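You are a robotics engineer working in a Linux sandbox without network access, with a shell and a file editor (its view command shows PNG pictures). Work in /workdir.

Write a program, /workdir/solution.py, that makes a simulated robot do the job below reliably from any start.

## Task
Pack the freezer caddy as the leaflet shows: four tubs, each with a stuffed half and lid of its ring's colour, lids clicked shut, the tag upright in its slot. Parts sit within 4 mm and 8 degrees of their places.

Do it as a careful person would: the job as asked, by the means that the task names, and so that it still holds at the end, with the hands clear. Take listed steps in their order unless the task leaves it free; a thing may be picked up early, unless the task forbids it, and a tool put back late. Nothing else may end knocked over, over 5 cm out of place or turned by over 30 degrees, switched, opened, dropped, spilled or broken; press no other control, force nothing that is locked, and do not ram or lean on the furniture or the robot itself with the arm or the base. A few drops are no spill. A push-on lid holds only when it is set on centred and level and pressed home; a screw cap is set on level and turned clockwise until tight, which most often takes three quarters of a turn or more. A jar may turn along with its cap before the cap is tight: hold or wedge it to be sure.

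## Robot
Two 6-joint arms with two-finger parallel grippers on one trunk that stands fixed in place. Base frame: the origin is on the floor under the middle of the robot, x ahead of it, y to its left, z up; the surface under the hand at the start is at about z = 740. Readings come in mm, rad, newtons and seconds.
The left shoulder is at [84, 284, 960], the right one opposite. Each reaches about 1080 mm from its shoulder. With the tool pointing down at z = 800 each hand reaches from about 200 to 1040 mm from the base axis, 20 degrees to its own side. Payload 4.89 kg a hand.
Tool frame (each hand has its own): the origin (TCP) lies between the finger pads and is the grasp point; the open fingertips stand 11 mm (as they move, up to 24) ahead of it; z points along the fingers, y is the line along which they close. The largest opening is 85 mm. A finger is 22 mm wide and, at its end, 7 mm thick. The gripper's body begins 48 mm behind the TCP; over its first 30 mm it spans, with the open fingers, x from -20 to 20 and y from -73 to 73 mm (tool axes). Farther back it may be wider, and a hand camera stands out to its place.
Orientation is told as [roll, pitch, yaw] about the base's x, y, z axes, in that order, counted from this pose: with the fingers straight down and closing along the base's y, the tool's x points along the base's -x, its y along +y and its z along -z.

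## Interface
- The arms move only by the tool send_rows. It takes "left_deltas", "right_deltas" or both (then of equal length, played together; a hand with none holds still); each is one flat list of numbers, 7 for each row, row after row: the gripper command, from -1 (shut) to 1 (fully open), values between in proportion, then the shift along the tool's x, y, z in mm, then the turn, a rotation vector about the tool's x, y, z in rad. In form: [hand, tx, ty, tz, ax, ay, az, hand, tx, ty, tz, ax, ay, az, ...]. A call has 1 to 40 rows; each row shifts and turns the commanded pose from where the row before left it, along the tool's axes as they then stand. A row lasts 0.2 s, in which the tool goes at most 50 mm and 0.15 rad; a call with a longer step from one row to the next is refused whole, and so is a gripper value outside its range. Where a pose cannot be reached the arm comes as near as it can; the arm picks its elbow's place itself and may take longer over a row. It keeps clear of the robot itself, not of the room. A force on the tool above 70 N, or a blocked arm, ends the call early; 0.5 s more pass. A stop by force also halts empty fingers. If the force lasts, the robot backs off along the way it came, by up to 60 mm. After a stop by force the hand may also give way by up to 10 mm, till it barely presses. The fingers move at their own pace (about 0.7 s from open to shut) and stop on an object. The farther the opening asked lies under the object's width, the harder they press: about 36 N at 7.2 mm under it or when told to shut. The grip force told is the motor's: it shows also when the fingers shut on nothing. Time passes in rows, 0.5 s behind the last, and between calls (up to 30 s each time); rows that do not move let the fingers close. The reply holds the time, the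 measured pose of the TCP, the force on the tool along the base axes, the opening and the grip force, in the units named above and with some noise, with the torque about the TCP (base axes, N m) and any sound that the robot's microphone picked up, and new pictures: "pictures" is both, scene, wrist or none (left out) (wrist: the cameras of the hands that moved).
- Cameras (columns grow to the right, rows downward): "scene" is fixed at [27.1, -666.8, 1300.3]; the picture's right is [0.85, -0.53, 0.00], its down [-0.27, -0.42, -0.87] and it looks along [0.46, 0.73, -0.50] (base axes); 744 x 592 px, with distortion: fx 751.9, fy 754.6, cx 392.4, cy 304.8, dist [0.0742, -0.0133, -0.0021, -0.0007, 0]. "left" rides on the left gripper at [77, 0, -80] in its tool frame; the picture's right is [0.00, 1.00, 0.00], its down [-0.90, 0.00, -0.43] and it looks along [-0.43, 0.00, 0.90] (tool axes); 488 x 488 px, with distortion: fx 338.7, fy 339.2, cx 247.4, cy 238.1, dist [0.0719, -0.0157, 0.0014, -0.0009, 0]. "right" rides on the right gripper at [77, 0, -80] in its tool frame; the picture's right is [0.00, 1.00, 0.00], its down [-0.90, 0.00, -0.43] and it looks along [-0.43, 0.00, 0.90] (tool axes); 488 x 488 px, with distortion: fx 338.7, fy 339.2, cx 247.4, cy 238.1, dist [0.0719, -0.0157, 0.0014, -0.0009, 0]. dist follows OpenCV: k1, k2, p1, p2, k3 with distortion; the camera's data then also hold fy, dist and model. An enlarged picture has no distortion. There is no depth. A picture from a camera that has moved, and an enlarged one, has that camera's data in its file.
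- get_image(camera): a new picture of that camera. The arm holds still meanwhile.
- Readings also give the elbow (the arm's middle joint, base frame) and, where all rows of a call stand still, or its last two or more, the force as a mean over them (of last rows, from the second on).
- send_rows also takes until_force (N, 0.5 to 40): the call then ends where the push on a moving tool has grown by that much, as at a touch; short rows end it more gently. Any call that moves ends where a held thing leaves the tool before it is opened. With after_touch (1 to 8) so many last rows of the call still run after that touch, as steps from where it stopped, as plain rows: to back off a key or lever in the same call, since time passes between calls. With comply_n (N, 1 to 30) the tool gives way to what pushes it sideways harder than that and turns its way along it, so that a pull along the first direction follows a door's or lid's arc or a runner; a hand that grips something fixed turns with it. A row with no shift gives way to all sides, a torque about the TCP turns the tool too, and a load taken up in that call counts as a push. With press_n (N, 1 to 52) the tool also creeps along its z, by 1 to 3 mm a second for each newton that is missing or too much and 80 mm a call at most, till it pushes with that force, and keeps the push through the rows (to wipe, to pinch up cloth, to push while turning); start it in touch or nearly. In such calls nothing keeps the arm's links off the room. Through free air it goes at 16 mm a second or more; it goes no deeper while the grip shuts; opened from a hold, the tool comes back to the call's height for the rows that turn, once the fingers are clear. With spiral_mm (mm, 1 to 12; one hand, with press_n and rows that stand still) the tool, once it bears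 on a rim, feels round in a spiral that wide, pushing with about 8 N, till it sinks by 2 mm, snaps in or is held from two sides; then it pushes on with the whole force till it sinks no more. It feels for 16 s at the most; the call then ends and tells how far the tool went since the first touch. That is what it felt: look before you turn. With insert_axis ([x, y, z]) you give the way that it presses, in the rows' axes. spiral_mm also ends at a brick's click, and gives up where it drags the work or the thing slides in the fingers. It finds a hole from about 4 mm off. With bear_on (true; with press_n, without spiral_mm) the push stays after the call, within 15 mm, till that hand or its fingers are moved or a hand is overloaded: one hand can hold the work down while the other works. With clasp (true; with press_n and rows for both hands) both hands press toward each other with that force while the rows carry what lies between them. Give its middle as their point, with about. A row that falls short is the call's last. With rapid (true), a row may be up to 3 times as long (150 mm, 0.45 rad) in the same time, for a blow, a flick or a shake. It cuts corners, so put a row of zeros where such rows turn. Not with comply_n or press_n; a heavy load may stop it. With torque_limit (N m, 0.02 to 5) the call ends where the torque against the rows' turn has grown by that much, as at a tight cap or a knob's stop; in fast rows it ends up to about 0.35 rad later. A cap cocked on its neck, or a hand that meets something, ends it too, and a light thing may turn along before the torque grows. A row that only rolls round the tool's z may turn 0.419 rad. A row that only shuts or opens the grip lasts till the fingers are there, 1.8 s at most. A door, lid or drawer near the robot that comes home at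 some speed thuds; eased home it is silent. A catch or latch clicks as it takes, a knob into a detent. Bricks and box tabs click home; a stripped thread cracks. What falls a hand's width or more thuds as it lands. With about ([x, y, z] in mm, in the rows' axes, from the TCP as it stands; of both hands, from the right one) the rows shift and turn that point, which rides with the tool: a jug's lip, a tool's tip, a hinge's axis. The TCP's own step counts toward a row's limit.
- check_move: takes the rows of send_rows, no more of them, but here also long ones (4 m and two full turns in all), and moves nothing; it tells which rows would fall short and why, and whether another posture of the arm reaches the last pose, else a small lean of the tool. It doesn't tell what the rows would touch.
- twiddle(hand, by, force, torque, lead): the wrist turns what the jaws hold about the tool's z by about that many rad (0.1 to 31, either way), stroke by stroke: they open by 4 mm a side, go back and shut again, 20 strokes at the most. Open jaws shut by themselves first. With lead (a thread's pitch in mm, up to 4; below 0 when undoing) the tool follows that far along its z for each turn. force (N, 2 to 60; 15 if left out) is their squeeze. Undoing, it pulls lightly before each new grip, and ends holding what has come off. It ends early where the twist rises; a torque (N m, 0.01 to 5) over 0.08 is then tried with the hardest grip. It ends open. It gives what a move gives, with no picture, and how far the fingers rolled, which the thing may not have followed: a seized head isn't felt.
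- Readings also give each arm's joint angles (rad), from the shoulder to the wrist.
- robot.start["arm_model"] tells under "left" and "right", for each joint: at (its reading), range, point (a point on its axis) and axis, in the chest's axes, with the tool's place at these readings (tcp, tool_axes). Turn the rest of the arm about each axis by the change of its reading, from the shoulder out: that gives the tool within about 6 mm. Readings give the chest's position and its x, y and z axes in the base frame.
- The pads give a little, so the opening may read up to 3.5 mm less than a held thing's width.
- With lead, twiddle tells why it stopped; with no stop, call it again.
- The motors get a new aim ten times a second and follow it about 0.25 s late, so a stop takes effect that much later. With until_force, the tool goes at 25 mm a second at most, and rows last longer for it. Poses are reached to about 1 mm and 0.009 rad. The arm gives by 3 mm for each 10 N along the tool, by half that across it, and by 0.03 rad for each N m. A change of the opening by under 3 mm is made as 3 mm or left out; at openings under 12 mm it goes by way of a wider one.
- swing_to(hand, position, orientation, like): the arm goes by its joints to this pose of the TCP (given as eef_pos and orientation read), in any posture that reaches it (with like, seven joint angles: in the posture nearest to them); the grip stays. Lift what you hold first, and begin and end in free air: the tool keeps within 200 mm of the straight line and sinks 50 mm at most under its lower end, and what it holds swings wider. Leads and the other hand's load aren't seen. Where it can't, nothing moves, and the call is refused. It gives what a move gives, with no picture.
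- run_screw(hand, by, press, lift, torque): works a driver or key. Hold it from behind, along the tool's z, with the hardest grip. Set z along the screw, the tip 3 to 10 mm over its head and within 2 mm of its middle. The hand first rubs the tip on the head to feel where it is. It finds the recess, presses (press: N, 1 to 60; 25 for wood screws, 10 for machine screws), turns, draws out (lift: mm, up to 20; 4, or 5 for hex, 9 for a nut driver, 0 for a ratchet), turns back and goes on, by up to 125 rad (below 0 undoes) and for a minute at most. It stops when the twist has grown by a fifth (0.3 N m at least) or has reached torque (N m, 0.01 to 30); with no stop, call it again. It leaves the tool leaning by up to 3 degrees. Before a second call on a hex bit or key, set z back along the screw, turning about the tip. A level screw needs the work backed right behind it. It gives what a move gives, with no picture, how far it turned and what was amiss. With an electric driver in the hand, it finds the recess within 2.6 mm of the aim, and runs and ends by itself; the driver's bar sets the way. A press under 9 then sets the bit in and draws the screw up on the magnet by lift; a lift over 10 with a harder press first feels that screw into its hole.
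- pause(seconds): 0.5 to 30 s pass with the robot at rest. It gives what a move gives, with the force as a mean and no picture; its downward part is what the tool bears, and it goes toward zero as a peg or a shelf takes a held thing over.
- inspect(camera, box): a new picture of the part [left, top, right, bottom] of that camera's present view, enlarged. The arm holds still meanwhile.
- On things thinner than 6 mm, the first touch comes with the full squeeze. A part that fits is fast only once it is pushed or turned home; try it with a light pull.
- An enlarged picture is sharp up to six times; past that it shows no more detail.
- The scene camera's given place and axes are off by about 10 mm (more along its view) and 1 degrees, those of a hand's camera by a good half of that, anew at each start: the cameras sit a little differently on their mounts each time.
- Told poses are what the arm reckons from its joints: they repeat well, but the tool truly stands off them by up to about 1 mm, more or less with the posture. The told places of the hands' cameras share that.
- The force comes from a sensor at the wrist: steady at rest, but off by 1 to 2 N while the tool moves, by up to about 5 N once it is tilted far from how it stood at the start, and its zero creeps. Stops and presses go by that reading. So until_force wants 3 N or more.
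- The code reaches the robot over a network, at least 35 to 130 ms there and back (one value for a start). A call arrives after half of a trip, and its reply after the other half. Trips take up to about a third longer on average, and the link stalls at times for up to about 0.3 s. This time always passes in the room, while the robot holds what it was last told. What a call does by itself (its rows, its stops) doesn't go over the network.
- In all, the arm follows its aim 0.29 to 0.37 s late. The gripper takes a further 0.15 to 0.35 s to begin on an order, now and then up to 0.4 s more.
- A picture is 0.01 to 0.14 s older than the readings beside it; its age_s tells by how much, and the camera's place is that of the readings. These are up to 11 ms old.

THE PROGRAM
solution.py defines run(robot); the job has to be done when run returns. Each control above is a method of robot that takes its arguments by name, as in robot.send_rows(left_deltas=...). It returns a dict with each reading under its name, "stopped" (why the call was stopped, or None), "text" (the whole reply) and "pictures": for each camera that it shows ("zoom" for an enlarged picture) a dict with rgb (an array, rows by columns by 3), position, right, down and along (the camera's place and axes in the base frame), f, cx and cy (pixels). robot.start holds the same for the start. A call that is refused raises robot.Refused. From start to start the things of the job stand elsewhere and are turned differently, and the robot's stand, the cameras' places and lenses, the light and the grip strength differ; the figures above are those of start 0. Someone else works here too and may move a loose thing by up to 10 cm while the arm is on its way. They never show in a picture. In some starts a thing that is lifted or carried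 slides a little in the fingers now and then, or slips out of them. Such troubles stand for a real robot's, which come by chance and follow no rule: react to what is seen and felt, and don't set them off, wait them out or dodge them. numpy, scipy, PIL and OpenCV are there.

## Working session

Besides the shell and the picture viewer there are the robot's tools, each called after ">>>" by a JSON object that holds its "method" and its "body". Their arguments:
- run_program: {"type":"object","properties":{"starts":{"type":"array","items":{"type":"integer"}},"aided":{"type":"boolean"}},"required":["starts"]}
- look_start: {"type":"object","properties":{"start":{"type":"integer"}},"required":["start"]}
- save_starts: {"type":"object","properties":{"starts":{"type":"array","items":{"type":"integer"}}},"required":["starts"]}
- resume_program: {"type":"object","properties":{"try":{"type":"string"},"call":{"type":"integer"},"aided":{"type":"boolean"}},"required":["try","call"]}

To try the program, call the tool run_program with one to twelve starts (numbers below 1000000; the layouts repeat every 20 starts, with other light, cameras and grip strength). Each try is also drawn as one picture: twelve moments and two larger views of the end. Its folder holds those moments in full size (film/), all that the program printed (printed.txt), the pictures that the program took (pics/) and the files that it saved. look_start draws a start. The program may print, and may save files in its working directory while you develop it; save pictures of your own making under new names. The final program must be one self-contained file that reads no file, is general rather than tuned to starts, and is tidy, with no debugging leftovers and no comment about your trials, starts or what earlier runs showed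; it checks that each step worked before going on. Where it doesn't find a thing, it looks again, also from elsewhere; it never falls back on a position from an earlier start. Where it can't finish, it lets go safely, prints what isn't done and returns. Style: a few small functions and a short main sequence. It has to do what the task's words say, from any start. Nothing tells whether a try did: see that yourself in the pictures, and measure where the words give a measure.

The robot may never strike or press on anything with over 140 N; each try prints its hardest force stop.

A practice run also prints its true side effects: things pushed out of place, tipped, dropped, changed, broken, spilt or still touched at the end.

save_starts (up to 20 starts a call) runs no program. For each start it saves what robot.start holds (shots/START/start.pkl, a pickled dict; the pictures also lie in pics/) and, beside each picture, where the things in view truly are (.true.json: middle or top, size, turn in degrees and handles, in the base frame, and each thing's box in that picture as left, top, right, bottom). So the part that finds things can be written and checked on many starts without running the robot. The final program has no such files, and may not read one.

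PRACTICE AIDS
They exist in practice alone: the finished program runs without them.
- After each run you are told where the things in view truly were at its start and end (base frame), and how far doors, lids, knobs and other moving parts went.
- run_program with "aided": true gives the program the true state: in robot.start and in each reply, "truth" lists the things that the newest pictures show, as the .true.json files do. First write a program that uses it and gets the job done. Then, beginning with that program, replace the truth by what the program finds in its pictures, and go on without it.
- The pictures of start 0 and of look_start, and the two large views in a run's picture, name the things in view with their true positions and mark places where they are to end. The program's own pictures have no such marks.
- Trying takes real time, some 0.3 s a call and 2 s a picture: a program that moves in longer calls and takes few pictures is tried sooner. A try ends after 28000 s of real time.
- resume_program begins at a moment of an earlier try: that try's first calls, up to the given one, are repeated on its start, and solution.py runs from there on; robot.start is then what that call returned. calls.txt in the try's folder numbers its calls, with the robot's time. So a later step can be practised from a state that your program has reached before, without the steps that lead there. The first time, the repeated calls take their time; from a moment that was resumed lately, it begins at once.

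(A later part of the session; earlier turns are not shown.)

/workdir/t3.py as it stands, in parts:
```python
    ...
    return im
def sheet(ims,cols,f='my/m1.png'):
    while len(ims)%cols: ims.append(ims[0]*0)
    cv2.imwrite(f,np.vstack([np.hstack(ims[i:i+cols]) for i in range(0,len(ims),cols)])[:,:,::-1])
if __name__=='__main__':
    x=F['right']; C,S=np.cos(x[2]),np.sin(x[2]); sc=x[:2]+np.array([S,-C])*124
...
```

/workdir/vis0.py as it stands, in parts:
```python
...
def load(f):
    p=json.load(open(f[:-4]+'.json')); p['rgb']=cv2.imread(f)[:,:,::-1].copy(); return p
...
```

```bash
cd /workdir; sed -n 147,153p runs/009_start3/printed.txt | cut -c1-200; echo; sed -n 186,192p runs/009_start3/printed.txt | cut -c1-200; echo;  sed -n 118,126p runs/009_start14/printed.txt | cut -c1-200; echo; for s in 0 1 3 4 13 14; do grep -E "close" runs/009_start$s/printed.txt | awk '{print}' | grep -E "op (4[89]|5[0-9])" | cut -c1-150; done; grep -h "^r push" runs/009_start*/printed.txt | grep "op [23]\." | cut -c1-150;  grep -h "^r insert" runs/009_start*/printed.txt | grep "op [23]\." | cut -c1-150
```

```text
r  236.8 [471.0, -113.3, 849.9] e [ 0.   0.7 -0.1] F [1.0, 0.3, 0.5] op 68.8 0.1  
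r  240.1 [470.8, -113.7, 786.0] e [-0.2 -0.4  0. ] F [0.3, 0.0, 0.5] op 68.8 0.0  
r close 242.5 [470.5, -113.7, 786.9] e [-0.5 -0.4  0.9] F [0.3, 0.3, 0.7] op 49.6 0.1 IN [-0.5 -0.2 23.9] y0 t0 ['stopped in row 3 (right hand): the held thing left the tool; the commanded ']
r lift 243.9 [470.7, -113.5, 849.7] e [ 0.2  0.2 -0.3] F [0.2, -0.1, -0.8] op 50.0 7.6 IN [-0.3 -0.4 23.7] y0 t0 
r  244.8 [470.8, -113.4, 879.8] e [ 0.3  0.3 -0.2] F [0.6, -0.2, -0.7] op 50.0 7.0 IN [-0.2 -0.5 22.8] y0 t0 
r carry 248.1 [529.5, 229.4, 904.2] e [ 0.   0.3 -0.8] F [0.0, -0.1, -0.3] op 50.0 7.7 IN [ 0.2  0.5 23.2] y0 t0 
r over 249.4 [533.3, 175.0, 879.8] e [-0.   0.8 -0.2] F [0.4, 0.3, -1.1] op 50.0 7.2 IN [-0.1  0.3 23.8] y0 t0 

r  297.6 [483.5, -261.1, 849.9] e [ 0.5 -0.1 -0.1] F [0.1, 0.3, 0.6] op 68.4 0.2  
r  300.9 [483.6, -261.2, 786.5] e [ 0.1 -0.1  0.5] F [0.4, 0.6, 0.4] op 68.4 0.0  
r close 303.9 [483.5, -261.2, 787.0] e [ 0.  -0.1  1. ] F [0.5, 0.5, 0.3] op 48.8 0.1 IN [ 0.5  0.1 24. ] y0 t0 ['stopped in row 3 (right hand): the held thing left the tool; the commanded ']
r lift 305.6 [483.2, -261.4, 850.1] e [-0.3 -0.2  0.1] F [0.3, 0.6, -0.2] op 50.7 3.9 IN [ 0.2  0.2 23.1] y0 t0 
r  306.5 [483.6, -261.2, 879.7] e [ 0.1  0.  -0.3] F [0.3, 0.3, -0.4] op 50.7 4.2 IN [ 0.6  0.1 22.7] y0 t0 
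r carry 309.8 [636.5, 236.2, 905.0] e [-0.7 -0.4  0. ] F [0.4, 0.5, -0.7] op 50.7 3.8 IN [ 0.2 -0.5 23. ] y0 t1 
r over 310.9 [640.4, 181.5, 880.4] e [-0.7 -0.2  0.4] F [0.1, 0.6, 0.0] op 50.7 3.9 IN [ 0.6 -0.6 23.4] y0 t1 

l  198.7 [437.6, 437.3, 785.7] e [-0.3 -0.1 -0.3] F [0.1, -0.5, 0.4] op 67.9 0.0  
l close 201.0 [437.5, 437.2, 786.7] e [-0.4 -0.2  0.7] F [-0.3, -0.5, 0.5] op 50.8 5.4 IN [-0.5 -0.3 23.7] y0 t0 ['stopped in row 3 (left hand): the held thing left the tool; the commanded p']
l lift 202.5 [438.1, 436.9, 850.2] e [ 0.6 -0.3  0.2] F [-0.1, 0.4, -1.5] op 50.8 4.3 IN [-0.9 -0.1 23.2] y0 t0 
l  203.5 [436.9, 436.8, 879.6] e [-0.6 -0.4 -0.4] F [-0.4, 0.0, -0.9] op 50.8 4.4 IN [-0.2  0.1 23.6] y0 t0 
l carry 207.2 [474.7, -36.4, 905.3] e [ 0.8 -0.7  0.3] F [0.5, 1.1, -0.9] op 50.8 4.7 IN [ 0.4  0.3 23.3] y-1 t0 
l over 208.4 [484.5, 18.2, 880.6] e [ 1.  -0.3  0.6] F [0.0, -0.7, -1.3] op 50.8 4.2 IN [-0.1  0.5 23.6] y-1 t0 
l hover 209.5 [481.8, 17.9, 850.3] e [ 0.3 -0.3  0.3] F [0.6, 0.2, -0.6] op 50.8 5.2 IN [ 0.1  0.2 23.3] y-1 t0 
      NEW red stuffed half [482.0, 18.0, 771.0] -101.0 0
l insert 213.1 [481.9, 18.0, 791.3] e [ 0.1  0.1 11.3] F [0.2, -0.5, -0.9] op 50.5 4.3 IN [ 0.   0.1 20.3] y-1 t0 ['stopped in row 15 (left hand): the force on the tool changed by as much as ']

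l close 200.5 [356.1, 529.6, 786.3] e [-0.2 -0.2  0.3] F [0.1, 0.0, 0.8] op 50.8 4.8 IN [ 0.   0.4 22.3] y0 t0 
r close 234.1 [377.1, -105.6, 786.1] e [-0.6  0.7  0.1] F [0.6, 1.3, 0.8] op 50.8 4.9 IN [-1.  -0.4 22.1] y0 t0 
l close 266.5 [343.3, 375.2, 786.4] e [-0.1  0.   0.4] F [0.4, -0.7, 1.0] op 50.8 4.4 IN [ 0.2 -0.3 23.4] y0 t0 
r close 299.9 [363.3, -260.3, 786.6] e [ 0.2 -0.3  0.6] F [0.2, 0.8, 1.7] op 50.8 3.9 IN [-0.2  0.4 22.6] y0 t0 
l close 211.1 [457.1, 340.3, 786.5] e [-0.8 -0.5  0.5] F [-0.1, 0.2, 1.4] op 50.8 3.8 IN [-1.1  0.7 22.5] y-1 t0 
r close 244.9 [475.7, -251.3, 785.8] e [ 0.5  0.3 -0.2] F [-0.1, -0.5, 0.2] op 50.8 3.5 IN [-0.3  0.3 22.8] y0 t0 
l close 276.1 [457.4, 185.8, 786.3] e [0.4 0.2 0.3] F [-0.2, 0.4, 1.3] op 50.8 3.5 IN [ 0.6  0.  22.3] y0 t0 
r close 306.6 [485.8, -399.5, 786.4] e [1.1 0.  0.4] F [-1.0, -0.7, 1.0] op 50.8 3.4 IN [ 0.9  0.6 22.4] y0 t0 
l close 196.5 [426.6, 489.0, 785.3] e [-0.4 -0.3 -0.7] F [-0.6, 0.2, 0.4] op 48.8 0.0 IN [  9.  -88.2  22.5] y-4 t0 
l close 209.1 [443.1, 401.4, 786.0] e [ 0.  -0.1  0.4] F [-0.8, -0.3, 1.3] op 50.7 4.5 IN [-1.1  0.3 23. ] y0 t0 
r close 242.5 [470.5, -113.7, 786.9] e [-0.5 -0.4  0.9] F [0.3, 0.3, 0.7] op 49.6 0.1 IN [-0.5 -0.2 23.9] y0 t0 ['stopped in row 3 (right hand): the h
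l close 272.2 [452.5, 335.0, 786.3] e [0.1 0.3 0.3] F [-1.3, 0.1, 1.6] op 50.7 4.5 IN [ 0.5 -0.  23.3] y0 t0 
r close 303.9 [483.5, -261.2, 787.0] e [ 0.  -0.1  1. ] F [0.5, 0.5, 0.3] op 48.8 0.1 IN [ 0.5  0.1 24. ] y0 t0 ['stopped in row 3 (right hand): the h
l close 199.0 [287.4, 391.3, 845.4] e [ 0.2  0.  59.4] F [0.0, 0.0, 0.3] op 48.7 0.1 IN [ 0.5 -0.2 82.4] y0 t0 
l close 210.7 [287.0, 391.9, 846.7] e [ 0.   1.  60.7] F [0.3, 0.3, 0.9] op 48.7 0.1 IN [ 0.4 -0.7 83.7] y0 t0 
l close 223.6 [286.8, 390.6, 846.7] e [ 0.1 -0.2 60.7] F [0.0, 0.3, 0.7] op 48.7 0.0 IN [-0.7  0.3 83.7] y0 t0 
l close 236.1 [286.8, 391.0, 853.9] e [ 0.  -0.2 67.9] F [0.4, 0.2, 1.0] op 48.7 0.1 IN [-0.  -0.1 90.9] y0 t0 
l close 247.9 [287.2, 391.1, 846.6] e [ 0.1  0.  60.6] F [0.1, 0.5, 0.7] op 48.7 0.1 IN [ 0.1  0.1 83.6] y0 t0 
l close 260.6 [287.3, 391.3, 847.2] e [ 0.1  0.5 61.2] F [0.2, 0.3, 0.5] op 48.7 0.0 IN [ 0.8 -0.2 84.2] y0 t0 
r close 276.4 [324.8, -202.3, 786.0] e [0.  0.2 0. ] F [0.0, 0.2, 1.4] op 50.8 4.9 IN [-1.1  0.4 22. ] y0 t0 
l close 308.8 [305.2, 236.0, 786.7] e [0.2 0.  0.7] F [0.2, 0.4, 1.5] op 50.8 4.9 IN [ 0.1  0.1 22.7] y0 t0 
r close 341.6 [311.8, -327.2, 788.9] e [-0.6  0.4  2.9] F [0.0, -0.3, 1.1] op 50.8 5.3 IN [-0.1  0.3 25.9] y0 t0 
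l close 199.6 [410.0, 422.0, 786.4] e [-0.7 -0.3  0.4] F [-0.3, 0.2, 1.1] op 50.8 3.7 IN [-0.8 -0.1 23.4] y0 t0 
r close 233.5 [424.4, -203.6, 787.1] e [-0.7  0.   1.1] F [-0.2, 0.0, 1.1] op 50.8 5.2 IN [-0.5  0.7 23.1] y-1 t0 
l close 266.4 [412.3, 266.5, 786.3] e [-0.2  0.3  0.3] F [0.0, 0.2, 1.4] op 50.8 4.5 IN [-0.7  0.5 22.3] y0 t0 
r close 300.1 [414.8, -367.9, 786.0] e [0.2 0.1 0. ] F [0.1, -0.1, 0.8] op 50.8 4.0 IN [-0.   0.2 22. ] y0 t0 
l close 201.0 [437.5, 437.2, 786.7] e [-0.4 -0.2  0.7] F [-0.3, -0.5, 0.5] op 50.8 5.4 IN [-0.5 -0.3 23.7] y0 t0 ['stopped in row 3 (left hand): the h
r close 231.2 [481.4, -159.8, 786.7] e [0.4 0.2 0.7] F [0.4, -0.1, 1.8] op 50.8 4.7 IN [ 0.4 -0.3 22.7] y0 t0 
l close 263.0 [440.5, 281.0, 786.7] e [0.2 0.  0.7] F [0.0, 0.3, 0.6] op 50.5 5.6 IN [ 0.6 -0.1 23.7] y0 t0 
r close 295.2 [468.0, -340.0, 786.2] e [ 0.  -0.1  0.2] F [0.8, -0.1, 0.3] op 55.2 1.7 IN [-0.   0.1 23.2] y0 t0 ['stopped in row 3 (right hand): the 
r close 308.3 [460.8, -335.0, 786.5] e [-0.4  0.1  0.5] F [0.6, 0.2, 0.5] op 51.1 5.0 IN [-0.5  0.8 22.5] y0 t0 ['stopped in row 3 (right hand): the h
r push 62.6 [601.2, 132.0, 813.4] e [ 0.3 -0.4  0.2] F [-2.9, 0.5, 0.3] op 2.9 30.9 IN [ 0.1 -0.  29.4] y0 t1 
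r push 65.5 [491.7, -31.1, 807.1] e [0.1 0.1 7.9] F [-0.7, -2.1, 19.1] op 2.8 24.1 IN [-0.2  0.6 31.1] y0 t0 
r push 63.6 [405.2, 54.3, 805.0] e [0.4 0.2 7.7] F [-2.7, -3.7, 19.5] op 2.8 30.6 IN [ 0.2  0.3 29. ] y0 t0 
r push 64.0 [669.7, 42.2, 813.2] e [-0.2  0.  -0.1] F [-0.6, 0.0, 0.8] op 2.8 26.6 IN [ 0.3  0.5 29.2] y0 t1 
r push 63.5 [715.1, 132.3, 804.9] e [0.  0.3 7.6] F [-2.4, -0.6, 14.8] op 2.9 31.1 IN [ 0.2  0.2 28.9] y0 t0 
r push 64.5 [342.9, 17.0, 804.5] e [0.4 0.3 7.8] F [-2.6, -3.0, 20.7] op 2.7 34.4 IN [ 0.9  0.1 28.5] y0 t0 
r insert 61.3 [600.9, 132.4, 821.2] e [-0.2  0.3 31.2] F [-1.3, 0.6, -0.1] op 2.9 30.9 IN [ 0.5 -0.2 29.2] y0 t0 ['stopped in row 5 (right hand): the 
r insert 64.1 [491.6, -31.2, 807.2] e [ 0.5  0.3 17.2] F [0.3, -0.1, 1.6] op 2.8 23.4 IN [-0.3  1.4 31.2] y0 t0 ['stopped in row 9 (right hand): the f
r insert 62.3 [404.8, 54.1, 805.3] e [ 0.   0.3 15.3] F [-0.3, 0.0, 1.9] op 2.8 30.9 IN [ 0.  -0.2 29.3] y0 t0 ['stopped in row 8 (right hand): the fo
r insert 62.7 [669.9, 42.2, 821.3] e [ 0.1 -0.2 31.3] F [0.0, -0.3, 0.8] op 2.8 26.8 IN [ 0.2 -0.3 29.3] y0 t0 ['stopped in row 5 (right hand): the fo
r insert 62.2 [715.1, 132.0, 805.3] e [-0.1  0.1 15.3] F [0.1, -0.5, 0.7] op 2.9 31.4 IN [ 0.1  0.2 29.3] y0 t0 ['stopped in row 9 (right hand): the f
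r insert 63.2 [342.5, 16.7, 804.7] e [ 0.2  0.2 14.7] F [0.1, 0.1, 1.1] op 2.7 34.2 IN [ 0.7  0.7 28.7] y0 t0 ['stopped in row 8 (right hand): the for
```

```bash
cd /workdir; cat > sheet.py <<'E'
import pickle,sys,cv2,numpy as np
def data(s): return pickle.load(open(f'runs/009_start{s}/data.pkl','rb'))
def sheet(ims,cols,f='my/m1.png',maxw=1600):
    ims=list(ims)
    while len(ims)%cols: ims.append(ims[0]*0)
    m=np.vstack([np.hstack(ims[i:i+cols]) for i in range(0,len(ims),cols)])[:,:,::-1]
    s=min(1,maxw/m.shape[1],maxw/m.shape[0])
    if s<1: m=cv2.resize(m,None,fx=s,fy=s,interpolation=cv2.INTER_AREA)
    cv2.imwrite(f,m)
def lab(im,t):
    im=np.ascontiguousarray(im).copy(); cv2.putText(im,t,(4,14),0,.5,(0,255,0),1); return im
if __name__=='__main__':
    tags=sys.argv[1].split(','); ims=[]
    for s in map(int,sys.argv[2].split(',')):
        d=data(s)
        for t in tags:
            k=0
            if ':' in t: t,k=t.split(':'); k=int(k)
            c=[(i,x) for i,x in enumerate(d) if x['tag'].startswith(t.split()[0]) and t.split()[-1] in x['tag']]
            i,x=c[k]; ims.append(lab(x['pic']['rgb'],f"{s}/{i} {x['tag']}"))
    sheet(ims,int(sys.argv[3]) if len(sys.argv)>3 else len(tags))
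E
python3 sheet.py survey,tray:0,tray:1 0,3,14 3
```

```text
(no output)
```

View /workdir/my/m1.png

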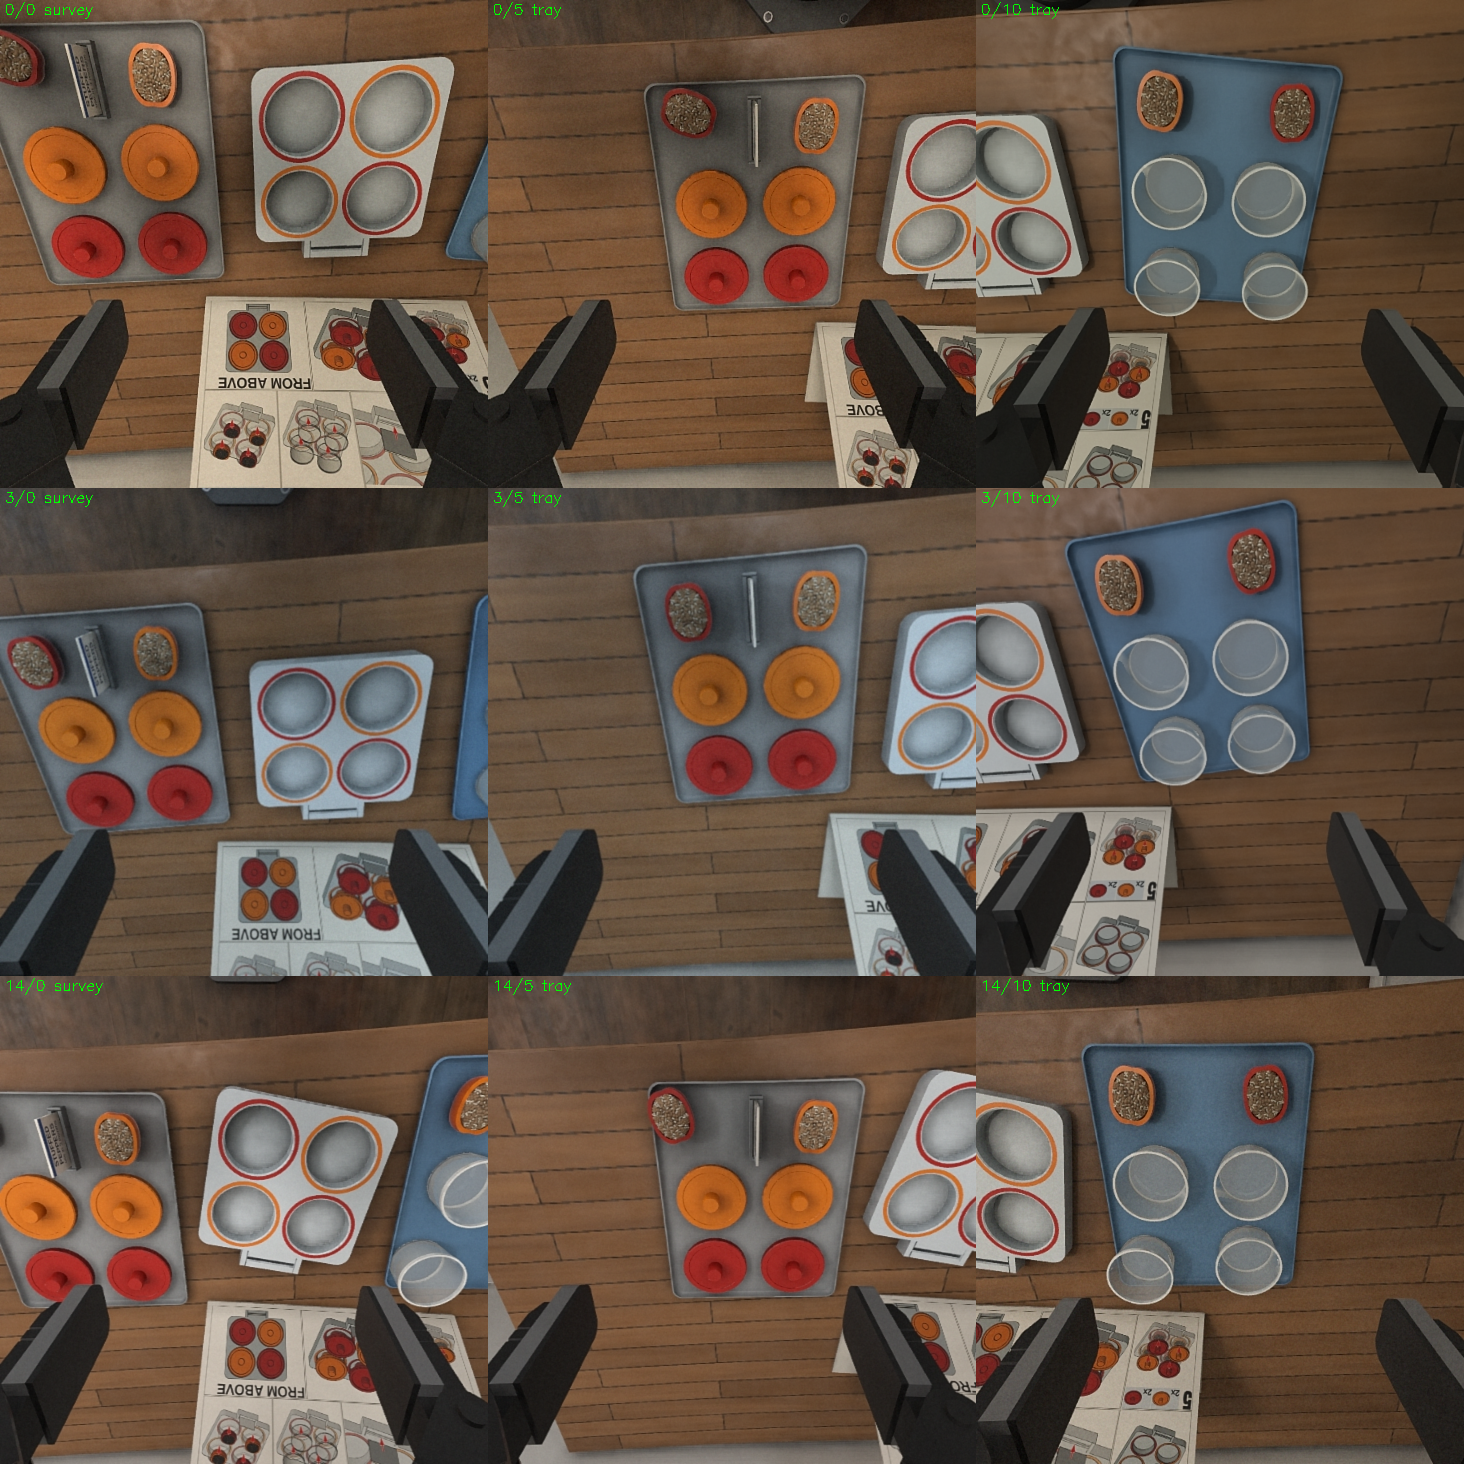

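```bash
cd /workdir; python3 sheet.py "look tag,before tag,lifted tag,target tag,hover tag,after tag" 0,14 3; cp my/m1.png my/m2.png;  python3 sheet.py "look tub,before tub,lifted tub,target tub,hover tub,after tub" 0,14 3
```

```text
(no output)
```

View /workdir/my/m2.png

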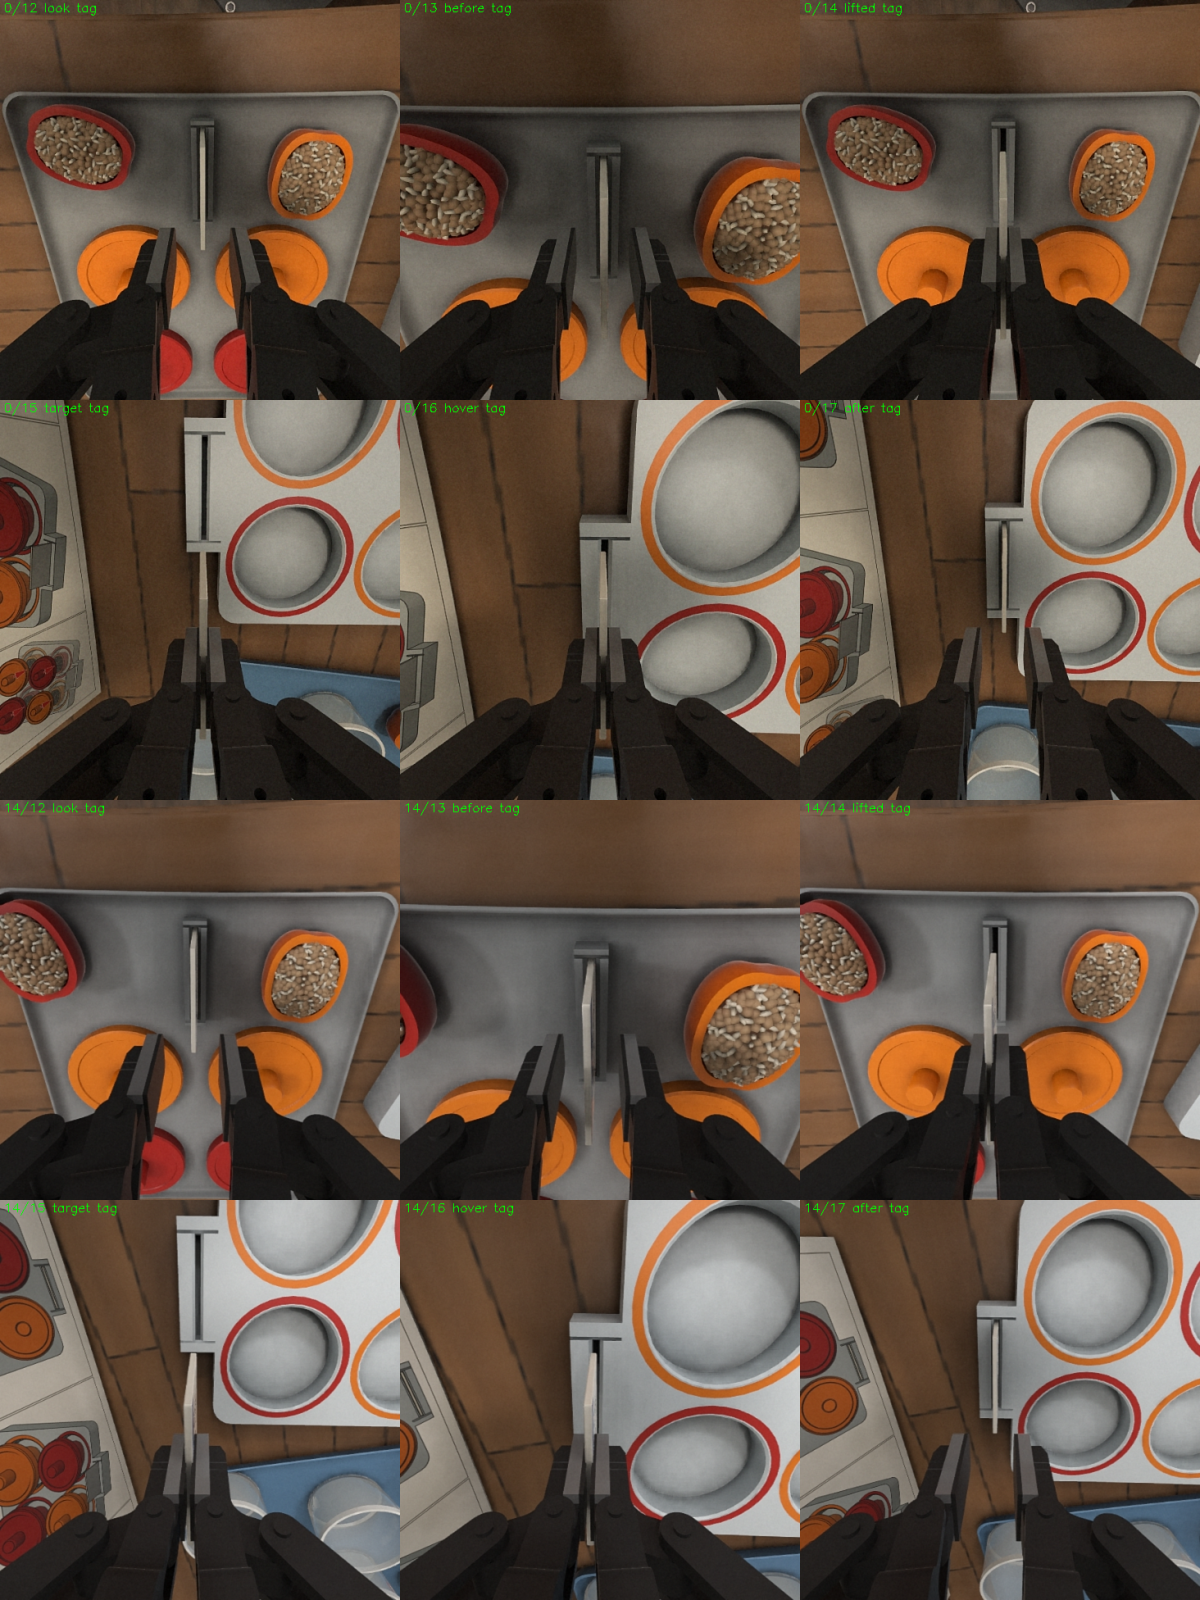

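View /workdir/my/m1.png

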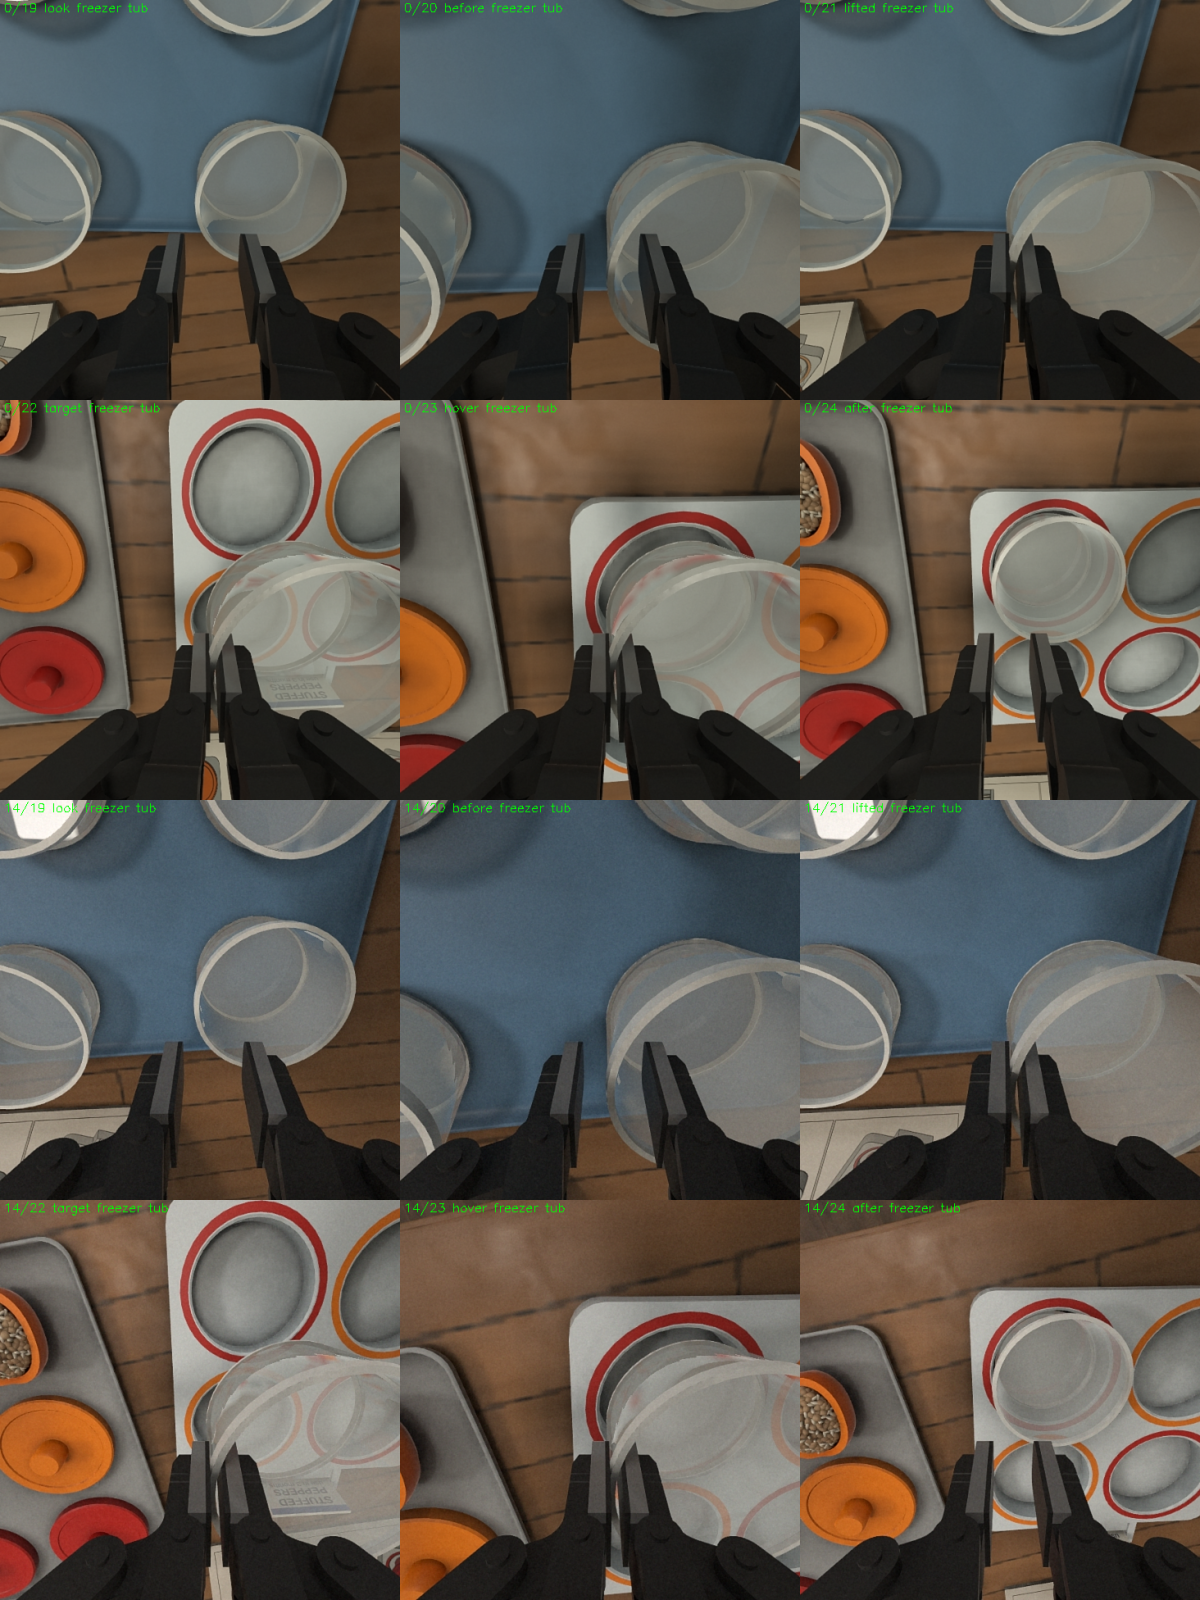

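```bash
cd /workdir; python3 - <<'E'
from sheet import *
ims=[]
for s,tags in ((0,['look half','before half','lifted half','target half','hover half','after half']),(3,['look lid','before lid','lifted lid','target lid','hover lid','after lid'])):
  for k in (0,1):
    d=data(s)
    for t in tags:
        i,x=[(i,x) for i,x in enumerate(d) if x['tag'].startswith(t.split()[0]) and t.split()[-1] in x['tag']][k]; ims.append(lab(x['pic']['rgb'],f"{s}/{i} {x['tag']}"))
sheet(ims[:12],3,'my/m1.png'); sheet(ims[12:],3,'my/m2.png')
E
```

```text
(no output)
```

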